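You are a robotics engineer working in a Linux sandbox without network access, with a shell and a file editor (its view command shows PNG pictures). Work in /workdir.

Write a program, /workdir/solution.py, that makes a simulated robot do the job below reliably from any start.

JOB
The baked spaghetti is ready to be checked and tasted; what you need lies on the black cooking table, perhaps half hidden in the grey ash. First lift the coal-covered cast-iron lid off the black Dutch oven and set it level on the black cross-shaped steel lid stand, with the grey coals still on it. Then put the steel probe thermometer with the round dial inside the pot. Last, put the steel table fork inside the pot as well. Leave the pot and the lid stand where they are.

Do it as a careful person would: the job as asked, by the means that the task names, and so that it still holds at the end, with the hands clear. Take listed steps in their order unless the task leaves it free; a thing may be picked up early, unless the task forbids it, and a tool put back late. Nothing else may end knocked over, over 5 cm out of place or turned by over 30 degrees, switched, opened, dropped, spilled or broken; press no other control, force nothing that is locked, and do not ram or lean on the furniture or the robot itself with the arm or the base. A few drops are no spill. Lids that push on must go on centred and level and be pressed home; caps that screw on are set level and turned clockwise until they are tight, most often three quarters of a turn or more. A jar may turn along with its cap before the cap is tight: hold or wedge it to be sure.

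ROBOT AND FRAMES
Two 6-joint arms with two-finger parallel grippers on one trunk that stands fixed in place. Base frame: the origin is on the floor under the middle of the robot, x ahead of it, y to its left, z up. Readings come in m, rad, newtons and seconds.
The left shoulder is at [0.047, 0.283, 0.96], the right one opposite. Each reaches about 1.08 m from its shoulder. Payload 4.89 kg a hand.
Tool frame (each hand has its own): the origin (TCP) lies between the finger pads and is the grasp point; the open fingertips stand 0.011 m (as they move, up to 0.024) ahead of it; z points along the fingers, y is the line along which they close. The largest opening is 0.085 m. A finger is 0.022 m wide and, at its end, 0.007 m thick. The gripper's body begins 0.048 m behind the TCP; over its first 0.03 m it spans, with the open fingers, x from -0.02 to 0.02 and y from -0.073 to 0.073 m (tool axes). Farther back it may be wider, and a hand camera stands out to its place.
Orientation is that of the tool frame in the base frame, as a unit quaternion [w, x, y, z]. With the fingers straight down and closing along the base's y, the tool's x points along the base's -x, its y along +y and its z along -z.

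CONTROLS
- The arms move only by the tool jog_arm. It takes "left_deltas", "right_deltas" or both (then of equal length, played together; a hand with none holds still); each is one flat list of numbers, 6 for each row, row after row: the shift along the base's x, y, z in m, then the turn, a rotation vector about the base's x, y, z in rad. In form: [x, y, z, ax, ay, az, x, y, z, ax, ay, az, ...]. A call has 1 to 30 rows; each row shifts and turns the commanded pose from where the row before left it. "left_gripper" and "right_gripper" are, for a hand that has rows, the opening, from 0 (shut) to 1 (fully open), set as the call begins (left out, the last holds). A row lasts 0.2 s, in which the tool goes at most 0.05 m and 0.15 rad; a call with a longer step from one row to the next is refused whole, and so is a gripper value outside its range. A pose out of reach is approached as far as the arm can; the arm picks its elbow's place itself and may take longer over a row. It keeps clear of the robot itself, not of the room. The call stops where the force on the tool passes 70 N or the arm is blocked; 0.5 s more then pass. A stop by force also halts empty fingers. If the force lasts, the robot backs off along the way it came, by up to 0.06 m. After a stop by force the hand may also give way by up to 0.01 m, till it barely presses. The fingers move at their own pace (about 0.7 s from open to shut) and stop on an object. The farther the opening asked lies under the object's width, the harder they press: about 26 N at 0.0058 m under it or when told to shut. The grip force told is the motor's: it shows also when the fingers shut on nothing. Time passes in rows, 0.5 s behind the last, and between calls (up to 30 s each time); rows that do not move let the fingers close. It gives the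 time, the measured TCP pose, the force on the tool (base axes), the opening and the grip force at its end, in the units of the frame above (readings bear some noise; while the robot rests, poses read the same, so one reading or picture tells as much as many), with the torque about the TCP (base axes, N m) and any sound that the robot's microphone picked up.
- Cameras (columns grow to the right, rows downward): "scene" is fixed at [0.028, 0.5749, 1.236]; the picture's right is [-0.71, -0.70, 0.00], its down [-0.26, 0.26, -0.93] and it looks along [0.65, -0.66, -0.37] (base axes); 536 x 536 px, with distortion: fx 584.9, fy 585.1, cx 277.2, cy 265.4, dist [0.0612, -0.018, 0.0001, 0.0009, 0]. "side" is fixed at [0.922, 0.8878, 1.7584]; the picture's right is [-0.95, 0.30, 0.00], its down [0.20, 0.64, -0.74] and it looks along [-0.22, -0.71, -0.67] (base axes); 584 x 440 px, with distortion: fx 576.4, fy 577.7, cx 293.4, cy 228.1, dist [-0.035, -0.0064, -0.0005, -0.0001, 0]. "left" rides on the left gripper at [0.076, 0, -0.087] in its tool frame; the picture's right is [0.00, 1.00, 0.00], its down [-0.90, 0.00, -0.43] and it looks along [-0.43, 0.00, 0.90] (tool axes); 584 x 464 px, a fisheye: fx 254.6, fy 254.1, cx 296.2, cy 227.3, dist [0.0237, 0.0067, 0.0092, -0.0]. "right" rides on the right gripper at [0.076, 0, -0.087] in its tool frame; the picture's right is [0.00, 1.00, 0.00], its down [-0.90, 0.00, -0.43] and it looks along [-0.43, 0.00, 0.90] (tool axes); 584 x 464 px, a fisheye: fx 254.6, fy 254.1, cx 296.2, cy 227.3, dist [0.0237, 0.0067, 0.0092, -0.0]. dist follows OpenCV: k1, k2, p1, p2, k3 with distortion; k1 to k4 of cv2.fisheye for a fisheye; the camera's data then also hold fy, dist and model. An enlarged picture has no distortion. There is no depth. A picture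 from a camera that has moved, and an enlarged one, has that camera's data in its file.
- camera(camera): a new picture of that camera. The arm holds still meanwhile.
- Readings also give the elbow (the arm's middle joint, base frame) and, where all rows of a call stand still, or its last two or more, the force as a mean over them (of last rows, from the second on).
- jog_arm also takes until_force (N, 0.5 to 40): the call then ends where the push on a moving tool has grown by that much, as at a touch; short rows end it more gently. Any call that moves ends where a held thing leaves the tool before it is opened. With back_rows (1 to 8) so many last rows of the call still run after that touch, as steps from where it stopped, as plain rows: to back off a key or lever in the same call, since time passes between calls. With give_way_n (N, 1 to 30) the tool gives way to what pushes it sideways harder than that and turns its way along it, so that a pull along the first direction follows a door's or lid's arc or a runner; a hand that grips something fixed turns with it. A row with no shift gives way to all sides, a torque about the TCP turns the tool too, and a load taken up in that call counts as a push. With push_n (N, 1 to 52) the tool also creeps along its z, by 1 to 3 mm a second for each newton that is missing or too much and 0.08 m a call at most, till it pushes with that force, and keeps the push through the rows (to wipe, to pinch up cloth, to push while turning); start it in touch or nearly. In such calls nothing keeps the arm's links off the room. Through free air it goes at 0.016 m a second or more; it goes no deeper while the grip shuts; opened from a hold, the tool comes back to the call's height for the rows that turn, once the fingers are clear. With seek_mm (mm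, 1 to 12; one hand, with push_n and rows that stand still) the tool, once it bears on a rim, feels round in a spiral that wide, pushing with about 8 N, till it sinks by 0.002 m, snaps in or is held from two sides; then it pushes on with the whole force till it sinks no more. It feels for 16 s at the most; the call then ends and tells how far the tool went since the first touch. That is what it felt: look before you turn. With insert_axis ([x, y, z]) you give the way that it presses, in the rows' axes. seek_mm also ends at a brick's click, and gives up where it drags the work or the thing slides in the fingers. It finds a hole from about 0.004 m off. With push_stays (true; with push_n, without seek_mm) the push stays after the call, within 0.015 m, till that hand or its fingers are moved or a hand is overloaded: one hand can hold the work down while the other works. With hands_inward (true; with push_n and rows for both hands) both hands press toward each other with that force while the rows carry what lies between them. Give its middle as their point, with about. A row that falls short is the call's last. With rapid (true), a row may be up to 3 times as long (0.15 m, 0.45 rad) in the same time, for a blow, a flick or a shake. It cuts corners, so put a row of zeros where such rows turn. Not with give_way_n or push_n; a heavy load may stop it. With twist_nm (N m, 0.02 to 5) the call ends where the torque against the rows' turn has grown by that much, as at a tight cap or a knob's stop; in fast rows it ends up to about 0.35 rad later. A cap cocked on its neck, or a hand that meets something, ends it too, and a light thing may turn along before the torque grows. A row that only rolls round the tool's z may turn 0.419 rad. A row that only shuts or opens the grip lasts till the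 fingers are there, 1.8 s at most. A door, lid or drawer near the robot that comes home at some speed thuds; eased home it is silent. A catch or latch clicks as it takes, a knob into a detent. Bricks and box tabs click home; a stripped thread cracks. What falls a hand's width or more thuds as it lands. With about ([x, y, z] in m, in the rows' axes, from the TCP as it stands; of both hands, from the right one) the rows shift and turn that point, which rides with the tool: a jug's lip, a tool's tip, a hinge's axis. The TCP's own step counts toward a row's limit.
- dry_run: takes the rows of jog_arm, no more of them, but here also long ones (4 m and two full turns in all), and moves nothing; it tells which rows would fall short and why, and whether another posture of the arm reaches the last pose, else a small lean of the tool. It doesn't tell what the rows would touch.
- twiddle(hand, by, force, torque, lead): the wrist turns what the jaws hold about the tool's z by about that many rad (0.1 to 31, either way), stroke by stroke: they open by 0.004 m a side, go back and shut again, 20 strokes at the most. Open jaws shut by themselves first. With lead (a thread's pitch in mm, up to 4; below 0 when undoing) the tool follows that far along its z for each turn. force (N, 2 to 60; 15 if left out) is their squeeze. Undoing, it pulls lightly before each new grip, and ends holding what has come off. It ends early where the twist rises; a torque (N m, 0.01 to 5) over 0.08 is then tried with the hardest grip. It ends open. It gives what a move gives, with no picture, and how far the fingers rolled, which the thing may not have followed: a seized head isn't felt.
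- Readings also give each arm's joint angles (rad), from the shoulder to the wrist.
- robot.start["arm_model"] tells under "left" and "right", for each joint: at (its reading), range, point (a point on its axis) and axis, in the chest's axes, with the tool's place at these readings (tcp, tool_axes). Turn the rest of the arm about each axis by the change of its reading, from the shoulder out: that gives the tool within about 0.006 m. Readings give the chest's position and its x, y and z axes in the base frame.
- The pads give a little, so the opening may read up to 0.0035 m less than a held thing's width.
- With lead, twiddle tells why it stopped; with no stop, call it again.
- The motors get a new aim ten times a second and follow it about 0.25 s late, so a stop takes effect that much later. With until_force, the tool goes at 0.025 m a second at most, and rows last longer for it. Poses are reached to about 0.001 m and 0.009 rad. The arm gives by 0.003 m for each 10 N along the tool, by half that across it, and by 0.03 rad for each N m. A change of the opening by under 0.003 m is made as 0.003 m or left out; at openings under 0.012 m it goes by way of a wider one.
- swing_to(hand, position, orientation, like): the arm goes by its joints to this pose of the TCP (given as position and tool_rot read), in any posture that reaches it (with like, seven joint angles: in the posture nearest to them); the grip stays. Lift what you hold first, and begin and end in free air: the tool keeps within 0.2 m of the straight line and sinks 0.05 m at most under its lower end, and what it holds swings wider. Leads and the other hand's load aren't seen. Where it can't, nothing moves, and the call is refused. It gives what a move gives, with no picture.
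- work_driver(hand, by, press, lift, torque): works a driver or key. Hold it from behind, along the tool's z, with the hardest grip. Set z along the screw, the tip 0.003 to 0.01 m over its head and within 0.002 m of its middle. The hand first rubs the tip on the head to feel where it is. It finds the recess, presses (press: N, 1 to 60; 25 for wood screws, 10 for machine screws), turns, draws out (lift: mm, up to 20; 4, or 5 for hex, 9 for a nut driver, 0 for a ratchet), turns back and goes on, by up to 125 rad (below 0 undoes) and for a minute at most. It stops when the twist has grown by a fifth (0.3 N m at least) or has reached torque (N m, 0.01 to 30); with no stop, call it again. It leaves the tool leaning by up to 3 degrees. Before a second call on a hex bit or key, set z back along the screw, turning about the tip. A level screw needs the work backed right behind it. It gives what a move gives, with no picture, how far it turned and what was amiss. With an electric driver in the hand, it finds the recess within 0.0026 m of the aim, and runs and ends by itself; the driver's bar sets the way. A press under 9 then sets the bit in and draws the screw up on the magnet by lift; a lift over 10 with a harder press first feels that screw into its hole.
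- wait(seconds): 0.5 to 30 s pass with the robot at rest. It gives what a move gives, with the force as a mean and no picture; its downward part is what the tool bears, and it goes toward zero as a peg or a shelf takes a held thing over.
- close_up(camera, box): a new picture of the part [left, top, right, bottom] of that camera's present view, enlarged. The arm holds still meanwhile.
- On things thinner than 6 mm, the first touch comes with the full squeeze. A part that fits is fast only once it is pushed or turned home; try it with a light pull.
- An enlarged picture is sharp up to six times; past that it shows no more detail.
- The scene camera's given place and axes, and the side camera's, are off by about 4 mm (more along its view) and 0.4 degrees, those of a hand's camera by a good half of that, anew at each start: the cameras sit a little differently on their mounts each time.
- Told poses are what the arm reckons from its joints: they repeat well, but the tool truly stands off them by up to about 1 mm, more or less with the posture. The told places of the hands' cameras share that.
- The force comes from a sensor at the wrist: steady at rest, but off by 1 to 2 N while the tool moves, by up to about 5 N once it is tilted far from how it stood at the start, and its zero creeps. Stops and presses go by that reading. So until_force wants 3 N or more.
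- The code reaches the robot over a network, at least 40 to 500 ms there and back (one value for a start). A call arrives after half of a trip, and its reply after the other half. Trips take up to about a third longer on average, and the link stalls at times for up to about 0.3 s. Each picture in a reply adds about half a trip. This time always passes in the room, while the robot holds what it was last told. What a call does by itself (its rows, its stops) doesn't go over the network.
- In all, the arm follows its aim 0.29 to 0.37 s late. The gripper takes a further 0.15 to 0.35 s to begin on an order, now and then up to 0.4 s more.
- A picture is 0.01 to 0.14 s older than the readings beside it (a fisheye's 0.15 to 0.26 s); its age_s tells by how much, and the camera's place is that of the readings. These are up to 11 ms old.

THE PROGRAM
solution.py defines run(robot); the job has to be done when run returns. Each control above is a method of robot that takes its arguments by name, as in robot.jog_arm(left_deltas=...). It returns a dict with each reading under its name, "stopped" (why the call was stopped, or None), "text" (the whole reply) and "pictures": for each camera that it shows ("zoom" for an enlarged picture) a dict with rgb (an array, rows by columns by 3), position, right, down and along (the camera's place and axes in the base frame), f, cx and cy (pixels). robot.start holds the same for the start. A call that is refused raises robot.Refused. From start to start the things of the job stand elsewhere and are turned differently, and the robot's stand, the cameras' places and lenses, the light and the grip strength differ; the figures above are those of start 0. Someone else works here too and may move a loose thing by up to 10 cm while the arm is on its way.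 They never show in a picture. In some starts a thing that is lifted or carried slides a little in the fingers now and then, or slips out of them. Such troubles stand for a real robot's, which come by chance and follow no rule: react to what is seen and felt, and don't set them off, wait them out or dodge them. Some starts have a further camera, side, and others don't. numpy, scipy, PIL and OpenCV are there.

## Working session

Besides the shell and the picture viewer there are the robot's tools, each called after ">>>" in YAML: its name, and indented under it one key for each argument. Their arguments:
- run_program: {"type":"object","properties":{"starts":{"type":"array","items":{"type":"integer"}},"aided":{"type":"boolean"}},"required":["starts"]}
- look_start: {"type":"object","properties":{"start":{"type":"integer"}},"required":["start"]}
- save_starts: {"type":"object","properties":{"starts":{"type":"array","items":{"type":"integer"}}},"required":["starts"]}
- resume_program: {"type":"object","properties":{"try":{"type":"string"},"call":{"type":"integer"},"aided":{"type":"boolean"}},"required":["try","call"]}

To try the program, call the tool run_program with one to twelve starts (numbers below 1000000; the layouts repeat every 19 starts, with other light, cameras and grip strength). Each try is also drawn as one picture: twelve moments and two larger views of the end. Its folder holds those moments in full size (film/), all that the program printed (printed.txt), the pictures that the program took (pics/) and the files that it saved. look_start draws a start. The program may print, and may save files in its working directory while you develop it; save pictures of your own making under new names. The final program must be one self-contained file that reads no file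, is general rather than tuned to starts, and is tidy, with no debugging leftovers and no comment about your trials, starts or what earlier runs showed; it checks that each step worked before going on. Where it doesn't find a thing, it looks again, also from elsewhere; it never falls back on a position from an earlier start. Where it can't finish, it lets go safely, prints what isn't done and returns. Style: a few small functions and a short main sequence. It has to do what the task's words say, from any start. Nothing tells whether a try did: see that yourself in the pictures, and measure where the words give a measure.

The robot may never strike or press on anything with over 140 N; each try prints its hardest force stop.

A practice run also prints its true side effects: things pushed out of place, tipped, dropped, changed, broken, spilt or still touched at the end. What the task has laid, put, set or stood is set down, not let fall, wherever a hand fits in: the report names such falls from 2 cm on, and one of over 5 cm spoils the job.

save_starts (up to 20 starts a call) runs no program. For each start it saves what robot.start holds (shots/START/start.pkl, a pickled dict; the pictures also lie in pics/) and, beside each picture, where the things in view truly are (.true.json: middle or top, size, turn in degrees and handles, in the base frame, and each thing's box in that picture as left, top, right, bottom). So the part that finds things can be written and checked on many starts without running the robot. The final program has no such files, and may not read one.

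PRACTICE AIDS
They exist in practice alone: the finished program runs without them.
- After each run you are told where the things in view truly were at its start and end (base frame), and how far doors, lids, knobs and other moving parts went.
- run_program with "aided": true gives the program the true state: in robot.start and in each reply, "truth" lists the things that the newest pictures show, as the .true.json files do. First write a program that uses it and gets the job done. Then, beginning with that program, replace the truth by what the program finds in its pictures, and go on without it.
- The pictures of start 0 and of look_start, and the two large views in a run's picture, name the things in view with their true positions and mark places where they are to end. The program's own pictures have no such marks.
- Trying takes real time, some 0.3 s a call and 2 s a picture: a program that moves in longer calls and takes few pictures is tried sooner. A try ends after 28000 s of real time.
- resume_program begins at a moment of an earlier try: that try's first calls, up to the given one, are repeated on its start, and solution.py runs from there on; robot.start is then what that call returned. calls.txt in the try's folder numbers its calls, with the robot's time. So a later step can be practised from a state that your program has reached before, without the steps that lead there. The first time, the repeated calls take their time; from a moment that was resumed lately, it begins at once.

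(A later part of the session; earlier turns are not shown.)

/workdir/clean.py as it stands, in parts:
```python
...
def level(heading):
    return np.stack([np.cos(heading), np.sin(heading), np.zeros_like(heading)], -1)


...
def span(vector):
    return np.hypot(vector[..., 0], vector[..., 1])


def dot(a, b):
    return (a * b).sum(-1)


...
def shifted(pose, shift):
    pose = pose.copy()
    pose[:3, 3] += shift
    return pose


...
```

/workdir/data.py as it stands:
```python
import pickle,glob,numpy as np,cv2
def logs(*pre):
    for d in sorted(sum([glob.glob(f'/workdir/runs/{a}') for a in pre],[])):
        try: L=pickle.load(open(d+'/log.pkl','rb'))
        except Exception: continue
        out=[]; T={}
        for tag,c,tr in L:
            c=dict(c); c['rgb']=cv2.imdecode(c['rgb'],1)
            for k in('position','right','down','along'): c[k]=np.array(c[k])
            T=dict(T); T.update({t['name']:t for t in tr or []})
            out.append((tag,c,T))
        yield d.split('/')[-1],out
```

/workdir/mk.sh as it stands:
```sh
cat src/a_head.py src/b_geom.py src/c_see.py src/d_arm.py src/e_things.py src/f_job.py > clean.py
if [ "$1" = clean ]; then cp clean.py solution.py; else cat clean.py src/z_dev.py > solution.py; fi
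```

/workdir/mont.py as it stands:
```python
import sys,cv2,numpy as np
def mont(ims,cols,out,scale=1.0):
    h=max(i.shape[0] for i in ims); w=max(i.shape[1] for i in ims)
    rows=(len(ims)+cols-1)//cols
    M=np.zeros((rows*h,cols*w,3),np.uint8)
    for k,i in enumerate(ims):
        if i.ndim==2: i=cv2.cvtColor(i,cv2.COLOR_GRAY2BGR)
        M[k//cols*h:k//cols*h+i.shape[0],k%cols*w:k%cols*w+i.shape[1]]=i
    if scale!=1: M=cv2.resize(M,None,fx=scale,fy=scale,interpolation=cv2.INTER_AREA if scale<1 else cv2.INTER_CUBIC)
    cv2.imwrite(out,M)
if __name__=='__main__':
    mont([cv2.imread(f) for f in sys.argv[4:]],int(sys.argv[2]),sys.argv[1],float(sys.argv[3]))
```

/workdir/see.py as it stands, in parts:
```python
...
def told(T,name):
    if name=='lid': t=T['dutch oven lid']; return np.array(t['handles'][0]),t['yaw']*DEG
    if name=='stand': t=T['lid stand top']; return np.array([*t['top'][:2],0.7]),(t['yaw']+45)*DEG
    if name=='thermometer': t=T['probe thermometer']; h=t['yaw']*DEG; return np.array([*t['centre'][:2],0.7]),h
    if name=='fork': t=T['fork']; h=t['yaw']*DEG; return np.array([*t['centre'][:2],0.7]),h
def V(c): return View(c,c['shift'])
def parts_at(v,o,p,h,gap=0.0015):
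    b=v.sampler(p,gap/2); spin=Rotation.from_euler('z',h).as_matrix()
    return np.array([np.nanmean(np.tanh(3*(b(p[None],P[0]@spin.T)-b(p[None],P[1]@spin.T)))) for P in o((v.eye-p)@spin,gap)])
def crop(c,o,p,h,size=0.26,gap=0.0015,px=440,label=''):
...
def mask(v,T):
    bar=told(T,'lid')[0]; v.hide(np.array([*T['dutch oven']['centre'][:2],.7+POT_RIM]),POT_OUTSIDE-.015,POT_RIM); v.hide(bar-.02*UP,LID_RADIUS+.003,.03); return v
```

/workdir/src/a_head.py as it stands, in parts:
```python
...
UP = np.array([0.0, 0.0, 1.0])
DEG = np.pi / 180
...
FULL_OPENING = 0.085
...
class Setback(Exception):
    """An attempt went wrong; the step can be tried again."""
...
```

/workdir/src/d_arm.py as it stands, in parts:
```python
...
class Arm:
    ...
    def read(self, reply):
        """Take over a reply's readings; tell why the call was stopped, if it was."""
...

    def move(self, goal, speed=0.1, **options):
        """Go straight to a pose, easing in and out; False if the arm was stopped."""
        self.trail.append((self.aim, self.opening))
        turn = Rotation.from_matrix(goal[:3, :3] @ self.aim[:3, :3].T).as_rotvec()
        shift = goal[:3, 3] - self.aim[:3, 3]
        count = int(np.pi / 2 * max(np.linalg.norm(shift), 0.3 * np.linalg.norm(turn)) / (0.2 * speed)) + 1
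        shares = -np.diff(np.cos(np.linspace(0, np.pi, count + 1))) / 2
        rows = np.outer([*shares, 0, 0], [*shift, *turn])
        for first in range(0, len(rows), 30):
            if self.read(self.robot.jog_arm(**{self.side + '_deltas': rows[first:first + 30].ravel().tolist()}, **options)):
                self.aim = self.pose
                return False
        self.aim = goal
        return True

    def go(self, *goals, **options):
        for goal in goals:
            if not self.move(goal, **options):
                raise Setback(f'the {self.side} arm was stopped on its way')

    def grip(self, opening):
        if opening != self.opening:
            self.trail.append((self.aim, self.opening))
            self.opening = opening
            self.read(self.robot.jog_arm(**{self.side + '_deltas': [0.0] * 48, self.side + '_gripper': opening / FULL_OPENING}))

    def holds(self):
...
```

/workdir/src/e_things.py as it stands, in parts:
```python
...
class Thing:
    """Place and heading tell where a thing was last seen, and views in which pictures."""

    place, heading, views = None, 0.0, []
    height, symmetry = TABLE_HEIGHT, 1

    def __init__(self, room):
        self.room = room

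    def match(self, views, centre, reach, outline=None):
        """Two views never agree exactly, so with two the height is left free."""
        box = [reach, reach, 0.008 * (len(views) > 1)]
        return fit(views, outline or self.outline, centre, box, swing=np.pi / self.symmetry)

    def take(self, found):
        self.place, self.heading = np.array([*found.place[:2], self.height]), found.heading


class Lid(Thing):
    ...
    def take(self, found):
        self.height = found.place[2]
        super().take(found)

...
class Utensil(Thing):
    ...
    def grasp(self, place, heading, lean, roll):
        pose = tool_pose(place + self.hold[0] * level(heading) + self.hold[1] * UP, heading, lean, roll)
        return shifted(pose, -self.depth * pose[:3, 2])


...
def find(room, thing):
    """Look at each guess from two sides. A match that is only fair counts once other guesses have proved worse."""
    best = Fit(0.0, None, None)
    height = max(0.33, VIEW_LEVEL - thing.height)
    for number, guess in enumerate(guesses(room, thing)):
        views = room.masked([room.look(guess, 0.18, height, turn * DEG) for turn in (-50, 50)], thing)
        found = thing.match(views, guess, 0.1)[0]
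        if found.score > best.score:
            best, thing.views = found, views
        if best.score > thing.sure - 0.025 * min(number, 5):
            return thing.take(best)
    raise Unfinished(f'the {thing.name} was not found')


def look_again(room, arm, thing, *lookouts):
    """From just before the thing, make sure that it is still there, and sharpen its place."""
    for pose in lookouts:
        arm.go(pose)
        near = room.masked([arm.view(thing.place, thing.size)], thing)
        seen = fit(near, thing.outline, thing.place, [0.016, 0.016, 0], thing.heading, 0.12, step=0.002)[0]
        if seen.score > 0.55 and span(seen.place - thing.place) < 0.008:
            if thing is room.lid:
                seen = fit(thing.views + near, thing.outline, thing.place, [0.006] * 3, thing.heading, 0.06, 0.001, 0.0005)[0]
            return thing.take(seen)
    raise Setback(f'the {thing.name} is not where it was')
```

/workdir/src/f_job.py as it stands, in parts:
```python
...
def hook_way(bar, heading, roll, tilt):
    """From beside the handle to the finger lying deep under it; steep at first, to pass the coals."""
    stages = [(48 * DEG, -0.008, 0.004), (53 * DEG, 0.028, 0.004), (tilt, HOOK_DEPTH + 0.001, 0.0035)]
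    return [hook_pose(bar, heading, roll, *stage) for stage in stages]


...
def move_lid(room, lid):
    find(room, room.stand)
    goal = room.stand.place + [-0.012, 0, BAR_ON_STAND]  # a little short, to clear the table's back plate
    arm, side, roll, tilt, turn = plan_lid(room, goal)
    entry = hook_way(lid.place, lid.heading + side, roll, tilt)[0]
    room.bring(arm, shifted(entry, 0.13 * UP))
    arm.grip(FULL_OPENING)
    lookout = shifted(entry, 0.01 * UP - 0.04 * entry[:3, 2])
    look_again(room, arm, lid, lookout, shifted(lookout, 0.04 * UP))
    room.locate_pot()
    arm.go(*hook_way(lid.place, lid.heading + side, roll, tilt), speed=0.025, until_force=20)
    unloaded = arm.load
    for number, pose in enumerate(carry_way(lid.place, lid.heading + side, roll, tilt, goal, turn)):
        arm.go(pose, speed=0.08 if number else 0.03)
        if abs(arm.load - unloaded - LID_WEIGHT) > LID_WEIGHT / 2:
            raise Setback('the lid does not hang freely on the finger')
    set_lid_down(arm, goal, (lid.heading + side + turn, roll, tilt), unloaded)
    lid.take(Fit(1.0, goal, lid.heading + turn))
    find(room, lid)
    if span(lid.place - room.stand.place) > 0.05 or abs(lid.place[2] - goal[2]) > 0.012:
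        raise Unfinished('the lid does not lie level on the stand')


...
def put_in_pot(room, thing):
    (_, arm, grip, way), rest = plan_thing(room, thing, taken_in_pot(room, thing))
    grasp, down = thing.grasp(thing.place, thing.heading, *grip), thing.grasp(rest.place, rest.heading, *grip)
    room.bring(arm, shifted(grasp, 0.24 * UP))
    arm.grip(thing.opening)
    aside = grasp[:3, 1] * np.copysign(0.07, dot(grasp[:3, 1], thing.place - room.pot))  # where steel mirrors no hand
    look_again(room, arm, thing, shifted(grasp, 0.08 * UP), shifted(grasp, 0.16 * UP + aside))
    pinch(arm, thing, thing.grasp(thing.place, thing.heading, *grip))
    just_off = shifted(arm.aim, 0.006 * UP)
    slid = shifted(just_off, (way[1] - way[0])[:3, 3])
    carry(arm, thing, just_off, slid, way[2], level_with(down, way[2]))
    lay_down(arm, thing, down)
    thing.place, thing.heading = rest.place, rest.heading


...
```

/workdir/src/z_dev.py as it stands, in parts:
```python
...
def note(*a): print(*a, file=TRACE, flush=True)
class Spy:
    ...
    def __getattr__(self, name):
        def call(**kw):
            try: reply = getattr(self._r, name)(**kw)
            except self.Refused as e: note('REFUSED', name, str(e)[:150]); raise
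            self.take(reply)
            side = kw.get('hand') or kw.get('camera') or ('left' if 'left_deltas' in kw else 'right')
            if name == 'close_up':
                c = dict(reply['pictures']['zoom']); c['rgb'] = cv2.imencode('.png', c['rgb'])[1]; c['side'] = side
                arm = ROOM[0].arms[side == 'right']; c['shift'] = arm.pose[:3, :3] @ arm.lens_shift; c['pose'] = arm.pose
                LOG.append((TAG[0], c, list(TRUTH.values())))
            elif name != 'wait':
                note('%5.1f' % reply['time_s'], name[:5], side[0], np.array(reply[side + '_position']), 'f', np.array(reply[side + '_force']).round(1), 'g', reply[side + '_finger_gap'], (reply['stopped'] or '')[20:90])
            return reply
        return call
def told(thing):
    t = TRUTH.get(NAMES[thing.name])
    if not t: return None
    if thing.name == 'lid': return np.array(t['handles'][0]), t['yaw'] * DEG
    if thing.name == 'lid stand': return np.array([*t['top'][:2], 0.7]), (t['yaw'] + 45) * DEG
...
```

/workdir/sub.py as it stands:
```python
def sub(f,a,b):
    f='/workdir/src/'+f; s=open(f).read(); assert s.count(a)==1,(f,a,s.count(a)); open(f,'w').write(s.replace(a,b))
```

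View /workdir/v.png

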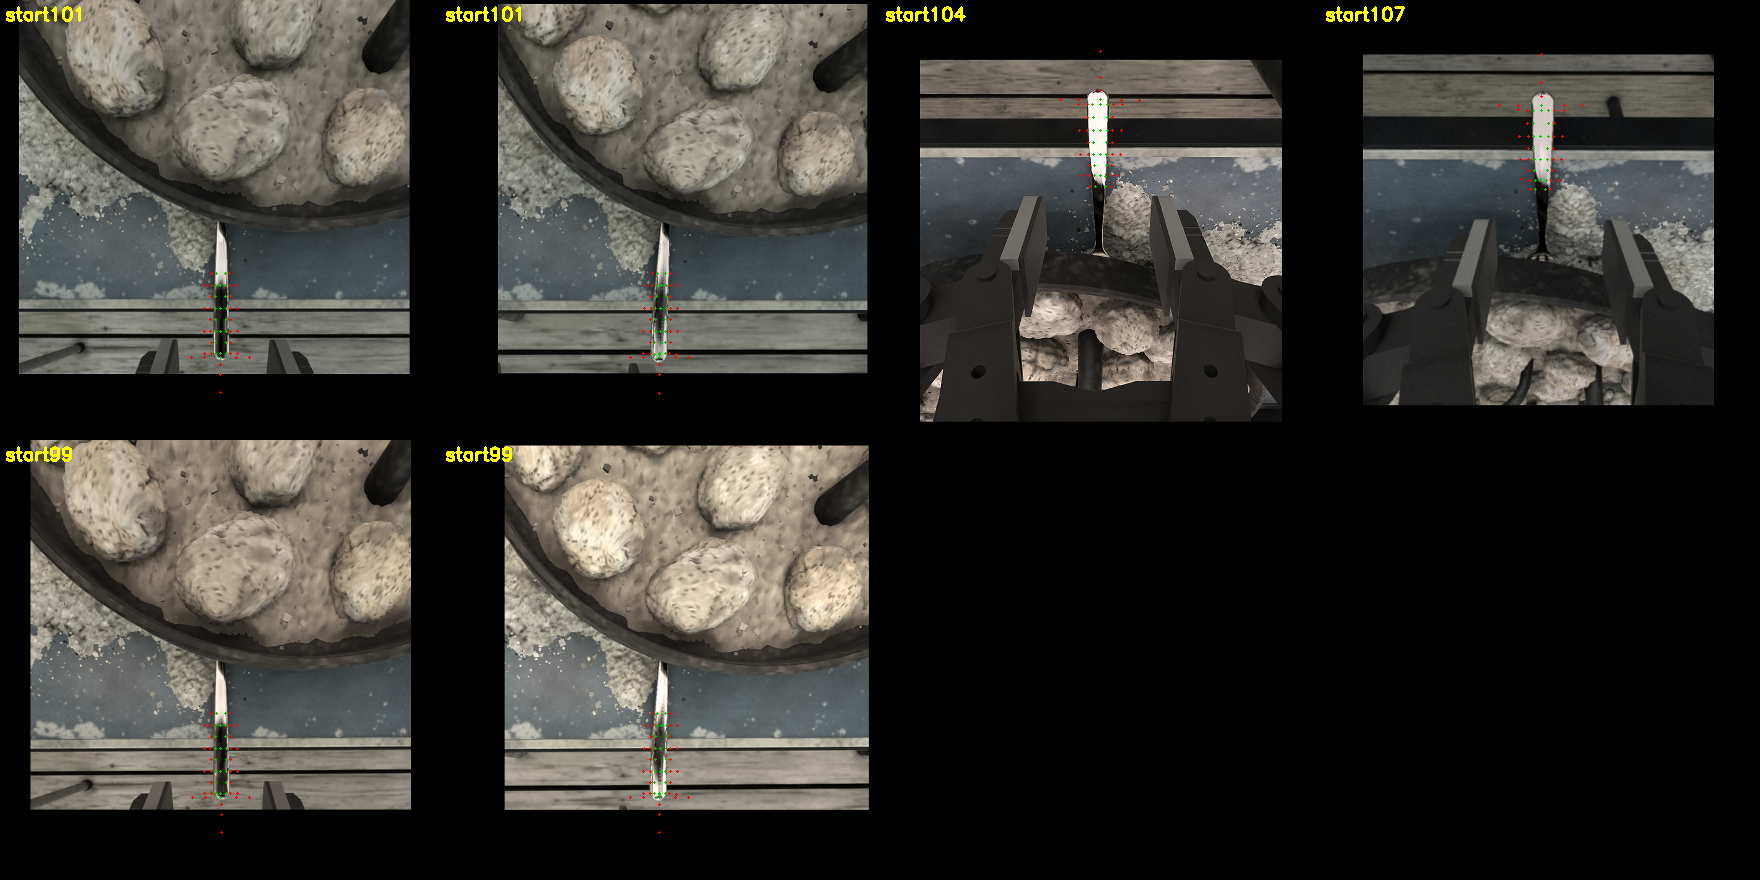

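```bash
cd /workdir && python3 - <<'EOF'
from sub import sub
sub('f_job.py','''    aside = grasp[:3, 1] * np.copysign(0.07, dot(grasp[:3, 1], thing.place - room.pot))  # where steel mirrors no hand
    look_again(room, arm, thing, shifted(grasp, 0.08 * UP), shifted(grasp, 0.16 * UP + aside))
''','''    behind = shifted(grasp, 0.15 * (UP - level(thing.heading)))  # seen from here, the steel mirrors the sky, not the hand
    look_again(room, arm, thing, shifted(grasp, 0.08 * UP), behind)
''')
sub('f_job.py','''    arm.go(*hook_way(lid.place, lid.heading + side, roll, tilt), speed=0.025, until_force=20)
    unloaded = arm.load
''','''    arm.go(*hook_way(lid.place, lid.heading + side, roll, tilt), speed=0.025, until_force=20)
    unloaded = arm.load
    if arm.move(shifted(arm.aim, 0.012 * arm.aim[:3, 2]), speed=0.004, until_force=8):
        raise Setback('the handle was not felt behind the finger pad')
''')
sub('e_things.py','''    """Place and heading tell where a thing was last seen, and views in which pictures."""

    place, heading, views = None, 0.0, []
''','''    """Place and heading tell where a thing was last seen, views in which pictures, and steady that it had not moved."""

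    place, heading, views, steady = None, 0.0, [], False
''')
sub('e_things.py','''            return thing.take(best)
''','''            thing.steady = thing.place is not None and span(best.place - thing.place) < 0.008
            return thing.take(best)
''')
sub('e_things.py','''    raise Setback(f'the {thing.name} is not where it was')
''','''    if not thing.steady:
        raise Setback(f'the {thing.name} is not seen where it was')
''')
sub('d_arm.py','''        """Go straight to a pose, easing in and out; False if the arm was stopped."""''','''        """Go straight to a pose, easing in and out; False if the arm was stopped or fell short."""''')
sub('d_arm.py','''            if self.read(self.robot.jog_arm(**{self.side + '_deltas': rows[first:first + 30].ravel().tolist()}, **options)):
                self.aim = self.pose
                return False
        self.aim = goal
        return True
''','''            stopped = self.jog(rows[first:first + 30], **options)
            if stopped:
                break
        arrived = not stopped and np.linalg.norm((goal - self.pose)[:3, 3]) < 0.02
        self.aim = goal if arrived else self.pose
        return arrived
''')
sub('d_arm.py','''    def move(self, goal''','''    def jog(self, rows, **options):
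        hand = {self.side + '_deltas': rows.ravel().tolist(), self.side + '_gripper': self.opening / FULL_OPENING}
        return self.read(self.robot.jog_arm(**hand, **options))

    def move(self, goal''')
sub('d_arm.py','''            self.read(self.robot.jog_arm(**{self.side + '_deltas': [0.0] * 48, self.side + '_gripper': opening / FULL_OPENING}))
''','''            self.jog(np.zeros((8, 6)), **{self.side + '_gripper': opening / FULL_OPENING})
''')
sub('d_arm.py','''        hand = {self.side + '_deltas': rows.ravel().tolist(), self.side + '_gripper': self.opening / FULL_OPENING}
        return self.read(self.robot.jog_arm(**hand, **options))
''','''        return self.read(self.robot.jog_arm(**{self.side + '_deltas': rows.ravel().tolist()}, **options))
''')
sub('z_dev.py','''(reply['stopped'] or '')[20:90])
''','''(reply['stopped'] or '')[20:90])
                L = [t for t in reply.get('truth') or [] if t['name'] == 'dutch oven lid']
                if L and name == 'jog_arm':
                    R = Rotation.from_quat(np.roll(reply[side + '_tool_rot'], -1)).as_matrix()
                    b = (np.array(L[0]['handles'][0]) - reply[side + '_position']) @ R * 1000
                    if np.linalg.norm(b) < 60: note('   BAR', b.round(1), 'tilt', L[0].get('tilt'), 'tq', reply[side + '_wrist_torque'])
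''')
EOF
sh mk.sh; python3 -c "import solution"
```

```text
(no output)
```

>>> run_program:
  starts: [97,99,101,98,102,108]
  aided: true

```text
start 97: the program ran to its end; ended at 156 s after 76 calls; force stops 0; side effects: none; picture: runs/032_start97/film.png
truly, at the start (base frame, m): dutch oven lid middle [0.831, -0.273, 0.863], turned 180.0 degrees; lid stand top top [0.87, 0.21, 0.737], turned -135.0 degrees; probe thermometer middle [0.67, -0.021, 0.714], turned -90.0 degrees; dutch oven middle [0.832, -0.271, 0.777], turned 180.0 degrees; fork middle [0.71, 0.255, 0.71], turned 0.0 degrees; ashed coal middle [0.704, -0.256, 0.856], turned -61.0 degrees; ashed coal middle [0.719, -0.203, 0.858], turned 155.0 degrees; ashed coal middle [0.709, -0.311, 0.862], turned 76.0 degrees; ashed coal middle [0.762, -0.169, 0.86], turned -105.0 degrees; ashed coal middle [0.76, -0.269, 0.861], turned -77.0 degrees; ashed coal middle [0.743, -0.363, 0.86], turned -3.0 degrees; ashed coal middle [0.794, -0.23, 0.858], turned -93.0 degrees; ashed coal middle [0.786, -0.326, 0.861], turned 34.0 degrees; ashed coal middle [0.816, -0.181, 0.859], turned -139.0 degrees; ashed coal middle [0.8, -0.395, 0.857], turned -118.0 degrees; ashed coal middle [0.861, -0.214, 0.86], turned 65.0 degrees
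truly, at the end (base frame, m): dutch oven lid middle [0.86, 0.212, 0.761], turned 120.0 degrees; lid stand top top [0.87, 0.21, 0.737], turned -135.0 degrees; probe thermometer middle [0.67, -0.021, 0.714], turned -90.0 degrees; dutch oven middle [0.832, -0.271, 0.777], turned 180.0 degrees; fork middle [0.71, 0.255, 0.71], turned 0.0 degrees
truly, parts that move: thermometer needle turns from -83 (shut) to 186 (open) degrees: -0.6 at the start, -0.6 to -0.6 on the way, -0.6 at the end; wire bail turns from 0 (shut) to 90 (open) degrees: -0 at the start, -0 to -0 on the way, -0 at the end
Done: lid on its stand
Not done: thermometer in the pot, fork in the pot (neither arm can bring the fork to the pot)

start 99: the program ran to its end; ended at 306 s after 127 calls; force stops 0; side effects: none; picture: runs/032_start99/film.png
truly, at the start (base frame, m): dutch oven lid middle [0.886, -0.323, 0.865], turned 93.0 degrees; lid stand top top [0.87, 0.16, 0.737], turned -135.0 degrees; probe thermometer middle [0.67, -0.071, 0.714], turned -90.0 degrees; dutch oven middle [0.887, -0.324, 0.777], turned 93.0 degrees; fork middle [0.71, 0.205, 0.71], turned 0.0 degrees; ashed coal middle [0.762, -0.301, 0.858], turned 157.0 degrees; ashed coal middle [0.755, -0.353, 0.858], turned -104.0 degrees; ashed coal middle [0.792, -0.241, 0.861], turned -90.0 degrees; ashed coal middle [0.804, -0.361, 0.862], turned -72.0 degrees; wire bail middle [0.792, -0.327, 0.835], turned to -0.0 degrees (shut 0.0, open 90.0); ashed coal middle [0.831, -0.282, 0.863], turned -53.0 degrees; ashed coal middle [0.841, -0.204, 0.863], turned -10.0 degrees; ashed coal middle [0.799, -0.416, 0.857], turned 164.0 degrees; ashed coal middle [0.854, -0.371, 0.86], turned 40.0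 degrees; ashed coal middle [0.886, -0.252, 0.863], turned -163.0 degrees
truly, at the end (base frame, m): dutch oven lid middle [0.862, 0.163, 0.761], turned 118.0 degrees; lid stand top top [0.87, 0.16, 0.737], turned -135.0 degrees; probe thermometer middle [0.919, -0.272, 0.806], turned -48.0 degrees; dutch oven middle [0.887, -0.324, 0.777], turned 93.0 degrees; fork middle [0.909, -0.359, 0.807], turned -12.0 degrees
truly, parts that move: wire bail turns from 0 (shut) to 90 (open) degrees: -0 at the start, -0 to -0 on the way, -0 at the end; thermometer needle turns from -83 (shut) to 186 (open) degrees: -0.6 at the start, -0.6 to -0.6 on the way, -0.6 at the end
Done: lid on its stand
Done: thermometer in the pot
Done: fork in the pot

start 101: the program ran to its end; ended at 315 s after 120 calls; force stops 0; side effects: none; picture: runs/032_start101/film.png
truly, at the start (base frame, m): dutch oven lid middle [0.82, -0.371, 0.863], turned -180.0 degrees; lid stand top top [0.87, 0.16, 0.737], turned -135.0 degrees; probe thermometer middle [0.67, -0.071, 0.714], turned -90.0 degrees; dutch oven middle [0.821, -0.369, 0.777], turned -180.0 degrees; fork middle [0.71, 0.205, 0.71], turned 0.0 degrees; ashed coal middle [0.708, -0.301, 0.858], turned 155.0 degrees; ashed coal middle [0.693, -0.355, 0.856], turned -61.0 degrees; ashed coal middle [0.751, -0.267, 0.86], turned -105.0 degrees; ashed coal middle [0.698, -0.41, 0.862], turned 77.0 degrees; ashed coal middle [0.749, -0.367, 0.861], turned -76.0 degrees; ashed coal middle [0.783, -0.329, 0.858], turned -92.0 degrees; ashed coal middle [0.805, -0.279, 0.859], turned -139.0 degrees; ashed coal middle [0.776, -0.424, 0.861], turned 35.0 degrees; ashed coal middle [0.733, -0.461, 0.86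], turned -3.0 degrees; ashed coal middle [0.846, -0.245, 0.858], turned -30.0 degrees; ashed coal middle [0.85, -0.312, 0.86], turned 66.0 degrees
truly, at the end (base frame, m): dutch oven lid middle [0.861, 0.163, 0.761], turned 116.0 degrees; lid stand top top [0.87, 0.16, 0.737], turned -135.0 degrees; probe thermometer middle [0.82, -0.449, 0.801], turned -163.0 degrees; dutch oven middle [0.821, -0.369, 0.777], turned -180.0 degrees; fork middle [0.847, -0.353, 0.806], turned -15.0 degrees
truly, parts that move: thermometer needle turns from -83 (shut) to 186 (open) degrees: -0.6 at the start, -0.6 to -0.6 on the way, -0.6 at the end; wire bail turns from 0 (shut) to 90 (open) degrees: -0 at the start, -0 to -0 on the way, -0 at the end
Done: lid on its stand
Done: thermometer in the pot
Done: fork in the pot

start 98: the program ran to its end; ended at 301 s after 118 calls; force stops 0; side effects: none; picture: runs/032_start98/film.png
truly, at the start (base frame, m): dutch oven lid middle [0.736, -0.304, 0.865], turned 94.0 degrees; lid stand top top [0.72, 0.11, 0.737], turned -135.0 degrees; probe thermometer middle [0.52, -0.121, 0.714], turned -90.0 degrees; dutch oven middle [0.737, -0.305, 0.777], turned 94.0 degrees; fork middle [0.56, 0.155, 0.71], turned 0.0 degrees; ashed coal middle [0.606, -0.336, 0.858], turned -103.0 degrees; ashed coal middle [0.654, -0.343, 0.862], turned -73.0 degrees; ashed coal middle [0.651, -0.399, 0.858], turned 166.0 degrees; ashed coal middle [0.612, -0.283, 0.858], turned 155.0 degrees; ashed coal middle [0.701, -0.428, 0.861], turned -161.0 degrees; ashed coal middle [0.704, -0.352, 0.86], turned 41.0 degrees; ashed coal middle [0.68, -0.264, 0.863], turned -51.0 degrees; wire bail middle [0.641, -0.31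, 0.835], turned to -0.0 degrees (shut 0.0, open 90.0); ashed coal middle [0.749, -0.381, 0.862], turned -71.0 degrees; ashed coal middle [0.64, -0.224, 0.861], turned -89.0 degrees; ashed coal middle [0.76, -0.431, 0.859], turned 122.0 degrees
truly, at the end (base frame, m): dutch oven lid middle [0.709, 0.113, 0.761], turned -156.0 degrees; lid stand top top [0.72, 0.11, 0.737], turned -135.0 degrees; probe thermometer middle [0.738, -0.364, 0.807], turned -165.0 degrees; dutch oven middle [0.737, -0.305, 0.777], turned 94.0 degrees; fork middle [0.755, -0.274, 0.804], turned 0.0 degrees
truly, parts that move: wire bail turns from 0 (shut) to 90 (open) degrees: -0 at the start, -0 to -0 on the way, -0 at the end; thermometer needle turns from -83 (shut) to 186 (open) degrees: -0.6 at the start, -0.6 to 26.8 on the way, 26.8 at the end
Done: lid on its stand
Done: thermometer in the pot
Done: fork in the pot

start 102: the program ran to its end; ended at 291 s after 117 calls; force stops 0; side effects: none; picture: runs/032_start102/film.png
truly, at the start (base frame, m): dutch oven lid middle [0.756, -0.357, 0.863], turned -92.0 degrees; lid stand top top [0.82, 0.16, 0.737], turned -135.0 degrees; probe thermometer middle [0.62, -0.071, 0.714], turned -90.0 degrees; dutch oven middle [0.755, -0.356, 0.777], turned -92.0 degrees; fork middle [0.66, 0.205, 0.71], turned 0.0 degrees; ashed coal middle [0.66, -0.276, 0.856], turned -112.0 degrees; ashed coal middle [0.632, -0.327, 0.858], turned 58.0 degrees; ashed coal middle [0.695, -0.238, 0.862], turned 0.0 degrees; ashed coal middle [0.699, -0.325, 0.86], turned 154.0 degrees; ashed coal middle [0.664, -0.37, 0.859], turned -51.0 degrees; ashed coal middle [0.746, -0.229, 0.857], turned -63.0 degrees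; ashed coal middle [0.752, -0.28, 0.86], turned 103.0 degrees; ashed coal middle [0.65, -0.424, 0.86], turned -17.0 degrees; ashed coal middle [0.713, -0.393, 0.858], turned -4.0 degrees; ashed coal middle [0.805, -0.238, 0.86], turned 13.0 degrees; ashed coal middle [0.793, -0.313, 0.858], turned -145.0 degrees
truly, at the end (base frame, m): dutch oven lid middle [0.808, 0.161, 0.761], turned -61.0 degrees; lid stand top top [0.82, 0.16, 0.737], turned -135.0 degrees; probe thermometer middle [0.753, -0.412, 0.801], turned -158.0 degrees; dutch oven middle [0.755, -0.356, 0.777], turned -92.0 degrees; fork middle [0.776, -0.329, 0.805], turned -1.0 degrees
truly, parts that move: thermometer needle turns from -83 (shut) to 186 (open) degrees: -0.6 at the start, -0.6 to 49.2 on the way, 49.2 at the end; wire bail turns from 0 (shut) to 90 (open) degrees: -0 at the start, -0 to -0 on the way, -0 at the end
Done: lid on its stand
Done: thermometer in the pot
Done: fork in the pot

start 108: the program ran to its end; ended at 305 s after 117 calls; force stops 0; side effects: none; picture: runs/032_start108/film.png
truly, at the start (base frame, m): dutch oven lid middle [0.658, -0.312, 0.863], turned -88.0 degrees; lid stand top top [0.72, 0.21, 0.737], turned -135.0 degrees; probe thermometer middle [0.52, -0.021, 0.714], turned -90.0 degrees; dutch oven middle [0.657, -0.311, 0.777], turned -88.0 degrees; fork middle [0.56, 0.255, 0.71], turned 0.0 degrees; ashed coal middle [0.59, -0.197, 0.862], turned 3.0 degrees; ashed coal middle [0.557, -0.238, 0.856], turned -108.0 degrees; ashed coal middle [0.532, -0.29, 0.858], turned 62.0 degrees; ashed coal middle [0.599, -0.284, 0.86], turned 158.0 degrees; ashed coal middle [0.567, -0.33, 0.859], turned -47.0 degrees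; ashed coal middle [0.649, -0.235, 0.86], turned 107.0 degrees; ashed coal middle [0.64, -0.185, 0.857], turned -60.0 degrees; ashed coal middle [0.618, -0.35, 0.858], turned -1.0 degrees; ashed coal middle [0.557, -0.385, 0.86], turned -13.0 degrees; ashed coal middle [0.699, -0.19, 0.86], turned 17.0 degrees; ashed coal middle [0.692, -0.266, 0.858], turned -142.0 degrees
truly, at the end (base frame, m): dutch oven lid middle [0.705, 0.213, 0.761], turned -147.0 degrees; lid stand top top [0.72, 0.21, 0.737], turned -135.0 degrees; probe thermometer middle [0.657, -0.363, 0.8], turned -158.0 degrees; dutch oven middle [0.657, -0.311, 0.777], turned -88.0 degrees; fork middle [0.674, -0.281, 0.806], turned 0.0 degrees
truly, parts that move: thermometer needle turns from -83 (shut) to 186 (open) degrees: -0.6 at the start, -0.6 to -0.6 on the way, -0.6 at the end; wire bail turns from 0 (shut) to 90 (open) degrees: -0 at the start, -0 to -0 on the way, -0 at the end
Done: lid on its stand
Done: thermometer in the pot
Done: fork in the pot
```

```bash
cd /workdir && for d in runs/032_*; do echo "== $d $(grep -m1 'plan lid' $d/trace.txt) $(grep -m1 'again lid' $d/trace.txt | sed 's/.*ERR//')"; grep -B1 BAR $d/trace.txt | grep -v '^--' | cut -c1-100 | paste - - | awk 'NR>2 && NR<11' | sed 's/jog_a . //; s/g 0.08[0-9]*//; s/  */ /g' | cut -c1-170; done;  python3 - <<'EOF'
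from see import *
ims=[]
for name,L in logs('032_start97'):
    N=[(c,T) for tag,c,T in L if tag=='find fork']
    for i,(c,T) in enumerate(N):
        p,h=told(T,'fork') if i<2 else (np.array([.857,-.452,.71]),178*DEG)
        ims.append(crop(c,fork_outline,p,h,size=.3,label=name[4:],px=480))
        print(name,parts_at(mask(V(c),T),fork_outline,p,h).round(2),(c['position']-p).round(3))
cv2.imwrite('v.png',np.vstack([np.hstack(ims[i:i+4]) for i in range(0,len(ims),4)]))
EOF
```

```text
== runs/032_start101 ## plan lid right [-90.  90.  60. -65.]  [-0.2  0.9 -1.1] 0.4
 78.5 [ 0.82 -0.325 0.899] f [-1.1 -3.6 -2.3] 	 BAR [ 0.2 -33.5 -33.4] tilt 0 tq [0.51, -0.11, -0.15]
 82.0 [ 0.82 -0.323 0.896] f [-1.5 -5.3 -2.3] ight hand): the force on the tool c	 BAR [ -0. -32.2 -36.5] tilt 0 tq [0.49, -0.1, -0.2]
 86.8 [ 0.821 -0.321 0.956] f [ -1. -3.9 -38.5] 	 BAR [ -0.9 -35.9 -31.6] tilt 1 tq [2.13, -0.07, -0.15]
 93.1 [ 0.865 -0.064 0.956] f [ -3. -4. -37.9] 	 BAR [ -0.3 -36.3 -31.8] tilt 1 tq [1.82, -1.2, -0.06]
 99.2 [0.902 0.183 0.952] f [ -4.2 -2.8 -38.5] 	 BAR [ -0.4 -36.2 -31.9] tilt 1 tq [1.03, -2.03, 0.08]
103.1 [0.901 0.182 0.814] f [ -4.3 -2.2 -37.8] 	 BAR [ -1.2 -35.5 -31.4] tilt 1 tq [0.94, -1.97, 0.01]
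104.5 [0.901 0.182 0.814] f [ -3.9 -2. -38. ] 	 BAR [ -1.2 -35.5 -31.4] tilt 1 tq [0.96, -1.98, 0.01]
107.6 [0.901 0.182 0.801] f [ -5.2 -0.7 -28. ] 	 BAR [ -0.2 -35.5 -31.5] tilt 0 tq [0.59, -1.68, 0.05]
== runs/032_start102 ## plan lid right [90. 90. 60. 30.]  [ 0.6 -2.1 -3.5] 0.0
 74.7 [ 0.802 -0.361 0.899] f [-0.5 1.3 -3.3] 	 BAR [ 2.3 -33.5 -33.4] tilt 0 tq [-0.16, -0.43, -0.16]
 77.9 [ 0.804 -0.36 0.896] f [-1.4 0.7 -3.8] ight hand): the force on the tool c	 BAR [ 1.7 -32.3 -36.5] tilt 0 tq [-0.03, -0.44, -0.06]
 82.6 [ 0.806 -0.361 0.955] f [ 0. 0.2 -39.5] 	 BAR [ 1.6 -36.8 -31.6] tilt 2 tq [-0.13, -2.04, -0.05]
 89.1 [ 0.828 -0.089 0.954] f [ -0.1 1.5 -40.2] 	 BAR [ 1.5 -36.6 -30.8] tilt 2 tq [0.33, -2.12, -0.19]
 95.6 [0.848 0.181 0.952] f [ 2.1 0.9 -39.5] 	 BAR [ 2.2 -36.2 -31.5] tilt 2 tq [0.88, -1.7, -0.01]
 99.5 [0.848 0.181 0.813] f [ 1.3 0.3 -40.6] 	 BAR [ 2. -35.9 -31.1] tilt 2 tq [0.98, -1.88, 0.03]
100.8 [0.848 0.181 0.814] f [ 1.6 0.4 -40.1] 	 BAR [ 1.4 -36.5 -31.2] tilt 2 tq [0.95, -1.82, 0.04]
104.1 [0.848 0.181 0.802] f [ 2.6 -0.5 -30.1] 	 BAR [ 1.5 -36.1 -31.5] tilt 0 tq [0.86, -1.37, 0.0]
== runs/032_start108 ## plan lid right [-90.  90.  66. -60.]  [ 1.5  0.9 -3. ] -0.1
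 78.0 [ 0.616 -0.313 0.903] f [ 1.7 -1.2 -1.2] 	 BAR [ 0.6 -32.1 -31.7] tilt 0 tq [0.1, 0.28, -0.17]
 82.2 [ 0.612 -0.312 0.9 ] f [ 4.9 -0.8 -4.5] ight hand): the force on the tool c	 BAR [ 0.9 -31. -36.9] tilt 0 tq [0.06, 0.43, -0.18]
 87.1 [ 0.613 -0.313 0.962] f [ 1.9 -1.7 -37.2] 	 BAR [ 0.5 -35.8 -30.9] tilt 1 tq [0.05, 1.79, -0.24]
 93.9 [ 0.642 -0.029 0.963] f [ 2. -0.8 -35.3] 	 BAR [ 0.6 -35.9 -31. ] tilt 1 tq [0.75, 1.36, 0.02]
100.7 [0.684 0.249 0.961] f [ 1.4 0.6 -35.1] 	 BAR [ 0.5 -36.7 -31.1] tilt 1 tq [1.23, 0.82, 0.18]
104.6 [0.683 0.249 0.822] f [ 1.7 1.1 -34.7] 	 BAR [ 0.7 -36.8 -31. ] tilt 1 tq [1.16, 0.8, 0.26]
106.0 [0.683 0.249 0.822] f [ 1.7 1.2 -34.8] 	 BAR [ 0.7 -36.8 -31. ] tilt 1 tq [1.17, 0.81, 0.27]
109.1 [0.683 0.249 0.807] f [ 0.9 2.6 -26.9] 	 BAR [ 0.6 -36.2 -31.3] tilt 0 tq [0.8, 0.8, 0.16]
== runs/032_start97 ## plan lid right [-90.  90.  60. -60.]  [ 0.4 -1.4 -1.5] -0.4
 87.6 [ 0.832 -0.229 0.899] f [0. 1.7 1.9] 	 BAR [ 0.7 -32.1 -31.8] tilt 0 tq [-0.32, -0.06, -0.05]
 92.2 [ 0.831 -0.224 0.895] f [ 0.9 0.2 -0.4] ight hand): the force on the tool c	 BAR [ 0.1 -31.2 -38.5] tilt 0 tq [-0.19, -0.01, 0.04]
 97.1 [ 0.832 -0.226 0.956] f [ 0.3 1.5 -34.5] 	 BAR [ -0.4 -36. -31.1] tilt 2 tq [1.35, -0.03, -0.01]
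103.1 [0.869 0.01 0.955] f [ -0.8 1.9 -36.2] 	 BAR [ -0.8 -37. -31. ] tilt 1 tq [1.35, -0.92, -0.2]
108.9 [0.9 0.235 0.952] f [ -0.5 2.1 -38.7] 	 BAR [ -0.3 -37.4 -31.4] tilt 1 tq [0.87, -1.73, -0.2]
112.9 [0.899 0.235 0.813] f [ -1.1 2.5 -38.2] 	 BAR [ -0.8 -36.8 -31.4] tilt 1 tq [0.82, -1.69, -0.29]
114.3 [0.899 0.235 0.813] f [ -1. 2.7 -38. ] 	 BAR [ -0.8 -36.9 -31.4] tilt 1 tq [0.8, -1.68, -0.29]
117.5 [0.898 0.234 0.802] f [ -1.2 1.2 -26.8] 	 BAR [ -0.6 -36.4 -30.9] tilt 0 tq [0.36, -1.39, -0.21]
== runs/032_start98 ## plan lid right [-90.  90.  60. 110.]  [ 1.2 -0.8 -3. ] 0.1
 79.6 [ 0.782 -0.302 0.899] f [ 1.7 0.8 -1.1] 	 BAR [ 0.9 -31.6 -35.3] tilt 1 tq [-0.19, -0.01, 0.01]
 83.3 [ 0.785 -0.302 0.896] f [ 0.9 1.2 -0.5] ight hand): the force on the tool c	 BAR [ 1. -30.7 -38.4] tilt 1 tq [-0.22, -0.02, -0.03]
 88.0 [ 0.786 -0.302 0.956] f [ 2. 1. -37.] 	 BAR [ 0.4 -36.6 -31.1] tilt 1 tq [-0.09, -1.59, -0.03]
 94.8 [ 0.748 -0.057 0.957] f [ 1. 3.3 -36.1] 	 BAR [ 0.2 -36.3 -31.8] tilt 1 tq [1.04, -0.77, -0.07]
 95.8 [ 0.748 -0.057 0.957] f [ 0.9 3.3 -36.1] 	 BAR [ 0.2 -36.3 -31.8] tilt 1 tq [1.04, -0.76, -0.07]
102.6 [0.691 0.153 0.955] f [ 1. 4.1 -35.7] 	 BAR [ -0.3 -36.2 -31.2] tilt 0 tq [1.13, 0.71, 0.29]
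103.6 [0.691 0.153 0.955] f [ 0.9 4.2 -35.6] 	 BAR [ -0.3 -36.3 -31. ] tilt 0 tq [1.1, 0.69, 0.28]
107.5 [0.691 0.154 0.817] f [ 0.8 4.5 -35.3] 	 BAR [ 0.4 -36.1 -31.3] tilt 0 tq [1.04, 0.67, 0.28]
== runs/032_start99 ## plan lid right [-90.  90.  60.  25.]  [ 1.6 -1.4 -4.5] 0.2
 84.4 [ 0.932 -0.322 0.899] f [-0.4 1.2 -0.2] 	 BAR [ 1.5 -31.5 -35.2] tilt 1 tq [-0.09, -0.06, -0.13]
 87.3 [ 0.934 -0.322 0.897] f [-1.8 0.9 0.5] ight hand): the force on the tool c	 BAR [ 1.3 -31.2 -37.1] tilt 1 tq [-0.03, -0.01, -0.11]
 91.9 [ 0.937 -0.322 0.953] f [ -0.5 1.1 -35.9] 	 BAR [ 0.4 -36.9 -31.3] tilt 1 tq [0.0, -1.6, -0.15]
 98.0 [ 0.92 -0.069 0.952] f [ -0.5 0.7 -35.4] 	 BAR [ 0.7 -36.2 -31.4] tilt 2 tq [0.36, -1.48, -0.09]
104.0 [0.902 0.183 0.952] f [ -0.1 0.9 -35.7] 	 BAR [ 0.9 -36.7 -31.4] tilt 2 tq [0.66, -1.35, -0.08]
107.8 [0.901 0.183 0.812] f [ -0.2 0.8 -35.3] 	 BAR [ 1.1 -36.9 -31.3] tilt 2 tq [0.63, -1.32, -0.09]
109.0 [0.901 0.183 0.812] f [ -0.1 0.9 -35.5] 	 BAR [ 1. -36.9 -31.4] tilt 2 tq [0.63, -1.34, -0.1]
112.0 [0.901 0.183 0.802] f [ 2.3 1.3 -22.5] 	 BAR [ 0.5 -36.1 -31. ] tilt 0 tq [0.59, -0.75, -0.05]
032_start97 [nan nan nan nan nan nan nan nan nan nan nan nan nan] [-0.082 -0.542  0.419]
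032_start97 [nan nan nan nan nan nan nan nan nan nan nan nan nan] [-0.095 -0.855  0.42 ]
032_start97 [nan nan nan nan nan nan nan nan nan nan nan nan nan] [-0.239  0.891  0.411]
032_start97 [nan nan nan nan nan nan nan nan nan nan nan nan nan] [-0.315  0.588  0.41 ]
```

View /workdir/v.png

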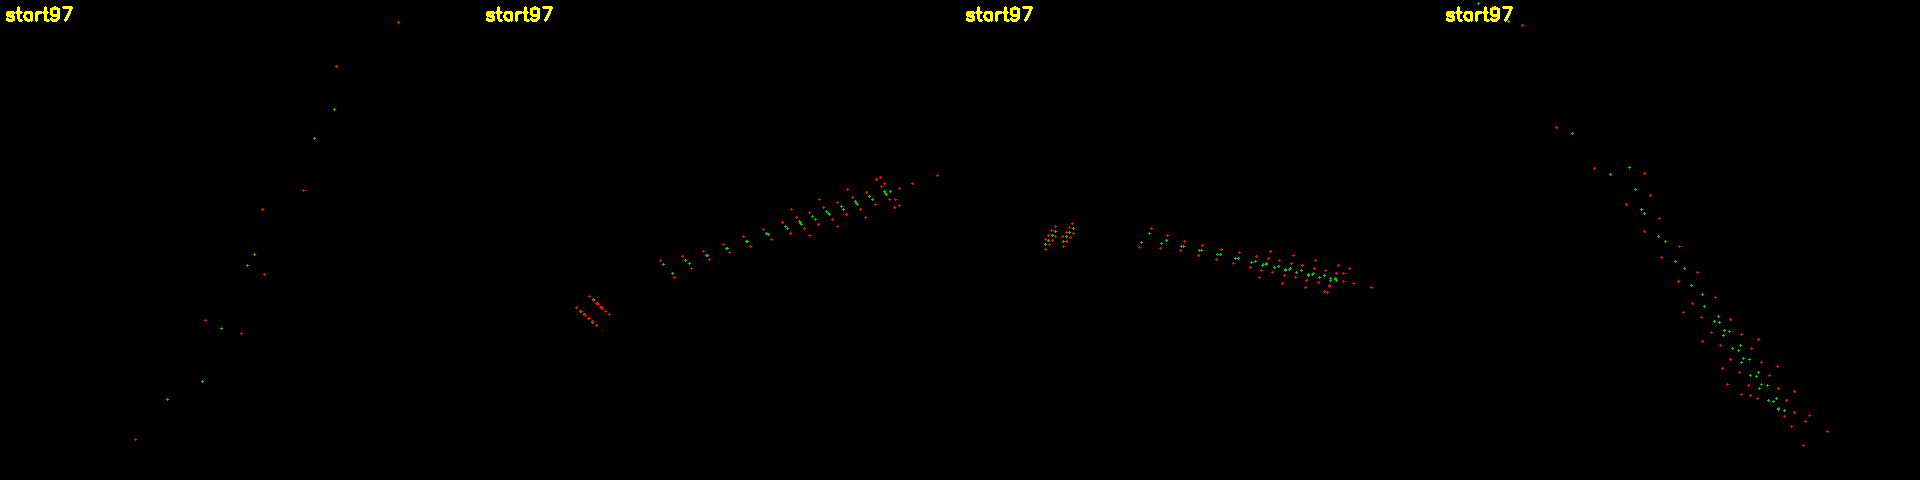

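```bash
cd /workdir && grep -E 'fit . fork|found fork' runs/032_start97/trace.txt | cut -c1-140; python3 - <<'EOF'
from see import *
ims=[]
for name,L in logs('032_start97'):
    N=[(c,T) for tag,c,T in L if tag=='find fork']
    for i,(c,T) in enumerate(N):
        p,h=told(T,'fork') if c['position'][1]>0 else (np.array([.857,-.452,.71]),178*DEG)
        ims.append(crop(c,fork_outline,p,h,size=.3,label=name[4:],px=480))
        print(name,parts_at(mask(V(c),T),fork_outline,p,h).round(2),(c['position']-p).round(3))
cv2.imwrite('v.png',np.vstack([np.hstack(ims[i:i+4]) for i in range(0,len(ims),4)]))
EOF
for r in 026 027 028 029 032; do for d in runs/${r}_*; do echo "$(basename $d) $(awk '/found thermometer/{f=1} /found fork/{if(f){print $0; exit}} f&&/fit 2 fork/{print $4,$5,$6,$7}' $d/trace.txt | sed 's/## found.*ERR//' | tr '\n' ' ')"; done; done | cut -c1-200
```

```text
   fit 1 fork 0.60 [0.707 0.256 0.7  ] 0 | 0.57 [0.938 0.504 0.7  ] 182 | 0.56 [0.855 0.451 0.7  ] 1
   fit 1 fork 0.60 [ 0.752 -0.449  0.7  ] 0 | 0.58 [ 0.777 -0.454  0.7  ] -5 | 0.49 [ 0.833 -0.412  0.7  ] 24
   fit 2 fork 0.68 [ 0.858 -0.452  0.71 ] -182 | 0.65 [ 0.753 -0.447  0.692] 1 | 0.53 [ 0.806 -0.434  0.705] 166
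   fit 2 fork 0.66 [0.711 0.255 0.696] 0 | 0.47 [0.655 0.149 0.688] 91 | 0.45 [0.641 0.256 0.7  ] 179
## found fork [ 0.858 -0.452  0.7  ] -182 ERR [ 148. -707.    0.] 177.8
032_start97 [nan nan nan nan nan nan nan nan nan nan nan nan nan] [-0.229  0.165  0.409]
032_start97 [0.99 0.87 0.98 1.   0.99 0.88 0.98 0.79 0.63 0.53 0.62  nan 0.04] [-0.242 -0.148  0.41 ]
032_start97 [ 0.94  0.67  0.62  0.74  0.68  0.03  0.56  0.21  0.74  0.93  0.78 -0.53 -0.67] [-0.092  0.184  0.421]
032_start97 [0.74 0.78 0.86 0.67 0.85 0.24 0.5  0.15 0.77 0.79 0.9  0.71 0.48] [-0.168 -0.119  0.42 ]
026_start38 0.74 [0.611 0.206 0.697]  [1. 1. 0.] 0.0 
026_start42 0.66 [0.71 0.207 0.703] 0.45 [1.04 0.457 0.696] 0.61 [ 0.754 -0.497  [0. 2. 0.] 0.0 
026_start48 0.74 [0.762 0.305 0.703]  [2. 0. 0.] 0.0 
026_start58 0.71 [0.562 0.305 0.7  [1. 0. 0.] 0.0 
027_start59 0.79 [0.711 0.254 0.703]  [ 1. -1.  0.] 0.0 
027_start60 0.73 [0.562 0.154 0.701]  [ 2. -1.  0.] 0.0 
027_start62 0.73 [0.662 0.254 0.698]  [ 2. -1.  0.] 0.0 
027_start63 0.70 [0.712 0.204 0.698] 0.49 [0.986 0.456 0.693]  [ 2. -1.  0.] 0.0 
027_start64 0.73 [0.661 0.205 0.701]  [1. 0. 0.] 0.0 
027_start65 0.73 [0.761 0.107 0.704]  [1. 2. 0.] 0.0 
027_start66 0.71 [0.763 0.104 0.695]  [ 3. -1.  0.] 0.0 
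027_start68 0.72 [0.612 0.204 0.694]  [ 2. -1.  0.] 0.0 
027_start69 0.68 [0.711 0.205 0.699] 0.50 [0.925 0.457 0.694]  [1. 0. 0.] 0.0 
027_start70 0.71 [0.561 0.256 0.703]  [1. 1. 0.] 0.0 
027_start71 0.73 [0.611 0.204 0.698]  [ 1. -1.  0.] 0.0 
027_start72 0.70 [0.561 0.155 0.698]  [1. 0. 0.] 0.0 
028_start66 0.73 [0.763 0.104 0.695]  [ 3. -1.  0.] 0.0 
028_start72 0.70 [0.562 0.154 0.697]  [ 2. -1.  0.] 0.0 
028_start73 0.68 [0.66 0.155 0.703] 0.53 [0.889 0.405 0.697]  [-0.  0.  0.] 0.0 
028_start74 0.73 [0.561 0.254 0.698]  [ 1. -1.  0.] 0.0 
028_start75 0.77 [0.613 0.256 0.696]  [3. 1. 0.] 0.0 
028_start76 0.73 [0.612 0.205 0.699]  [2. 0. 0.] 0.0 
028_start78 0.78 [0.712 0.255 0.695]  [2. 0. 0.] 0.0 
028_start80 0.66 [0.712 0.205 0.703] 0.63 [ 0.767 -0.496 0.43 [1.043 0.459 0.697]  [2. 0. 0.] 0.0 
028_start81 0.77 [0.66 0.255 0.697]  [-0.  0.  0.] 0.0 
028_start82 0.70 [0.712 0.206 0.699]  [2. 1. 0.] 0.0 
028_start86 0.68 [0.761 0.304 0.699] 0.58 [ 0.921 -0.395  [ 0. -1.  0.] 0.0 
028_start87 0.73 [0.611 0.205 0.699]  [1. 0. 0.] 0.0 
029_start100 0.73 [0.661 0.254 0.703]  [ 1. -1.  0.] 0.0 
029_start101 0.78 [0.712 0.205 0.697]  [2. 0. 0.] 0.0 
029_start103 0.68 [0.762 0.105 0.702] 0.65 [ 0.817 -0.597  [2. 0. 0.] 0.0 
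029_start104 0.71 [0.76 0.105 0.698]  [0. 0. 0.] 0.0 
029_start105 0.64 [0.763 0.304 0.7 0.51 [0.991 0.556 0.696] 0.59 [ 0.919 -0.394 0.64 [0.762 0.305 0.699]  [ 2. -1.  0.] 0.0 
029_start107 0.72 [0.709 0.207 0.696]  [-1.  2.  0.] 0.0 
029_start109 0.76 [0.612 0.205 0.697]  [2. 0. 0.] 0.0 
029_start111 0.73 [0.66 0.155 0.701]  [-0.  0.  0.] 0.0 
029_start95 0.72 [0.611 0.205 0.702]  [1. 0. 0.] 0.0 
029_start96 0.72 [0.562 0.304 0.699]  [ 2. -1.  0.] 0.0 
029_start97 0.64 [0.711 0.255 0.696] 0.68 [ 0.857 -0.452  [ 147. -707.    0.] 177.6 
029_start99 0.67 [0.712 0.206 0.698] 0.64 [ 0.763 -0.495 0.49 [0.942 0.457 0.692]  [2. 1. 0.] 0.0 
032_start101 0.79 [0.712 0.205 0.699]  [2. 0. 0.] 0.0 
032_start102 0.73 [0.661 0.204 0.698]  [ 1. -1.  0.] 0.0 
032_start108 0.74 [0.562 0.255 0.696]  [2. 0. 0.] 0.0 
032_start97 0.68 [ 0.858 -0.452 0.66 [0.711 0.255 0.696]  [ 148. -707.    0.] 177.8 
032_start98 0.73 [0.561 0.155 0.698]  [1. 0. 0.] 0.0 
032_start99 0.70 [0.711 0.205 0.698] 0.63 [ 0.763 -0.495  [1. 0. 0.] 0.0 
```

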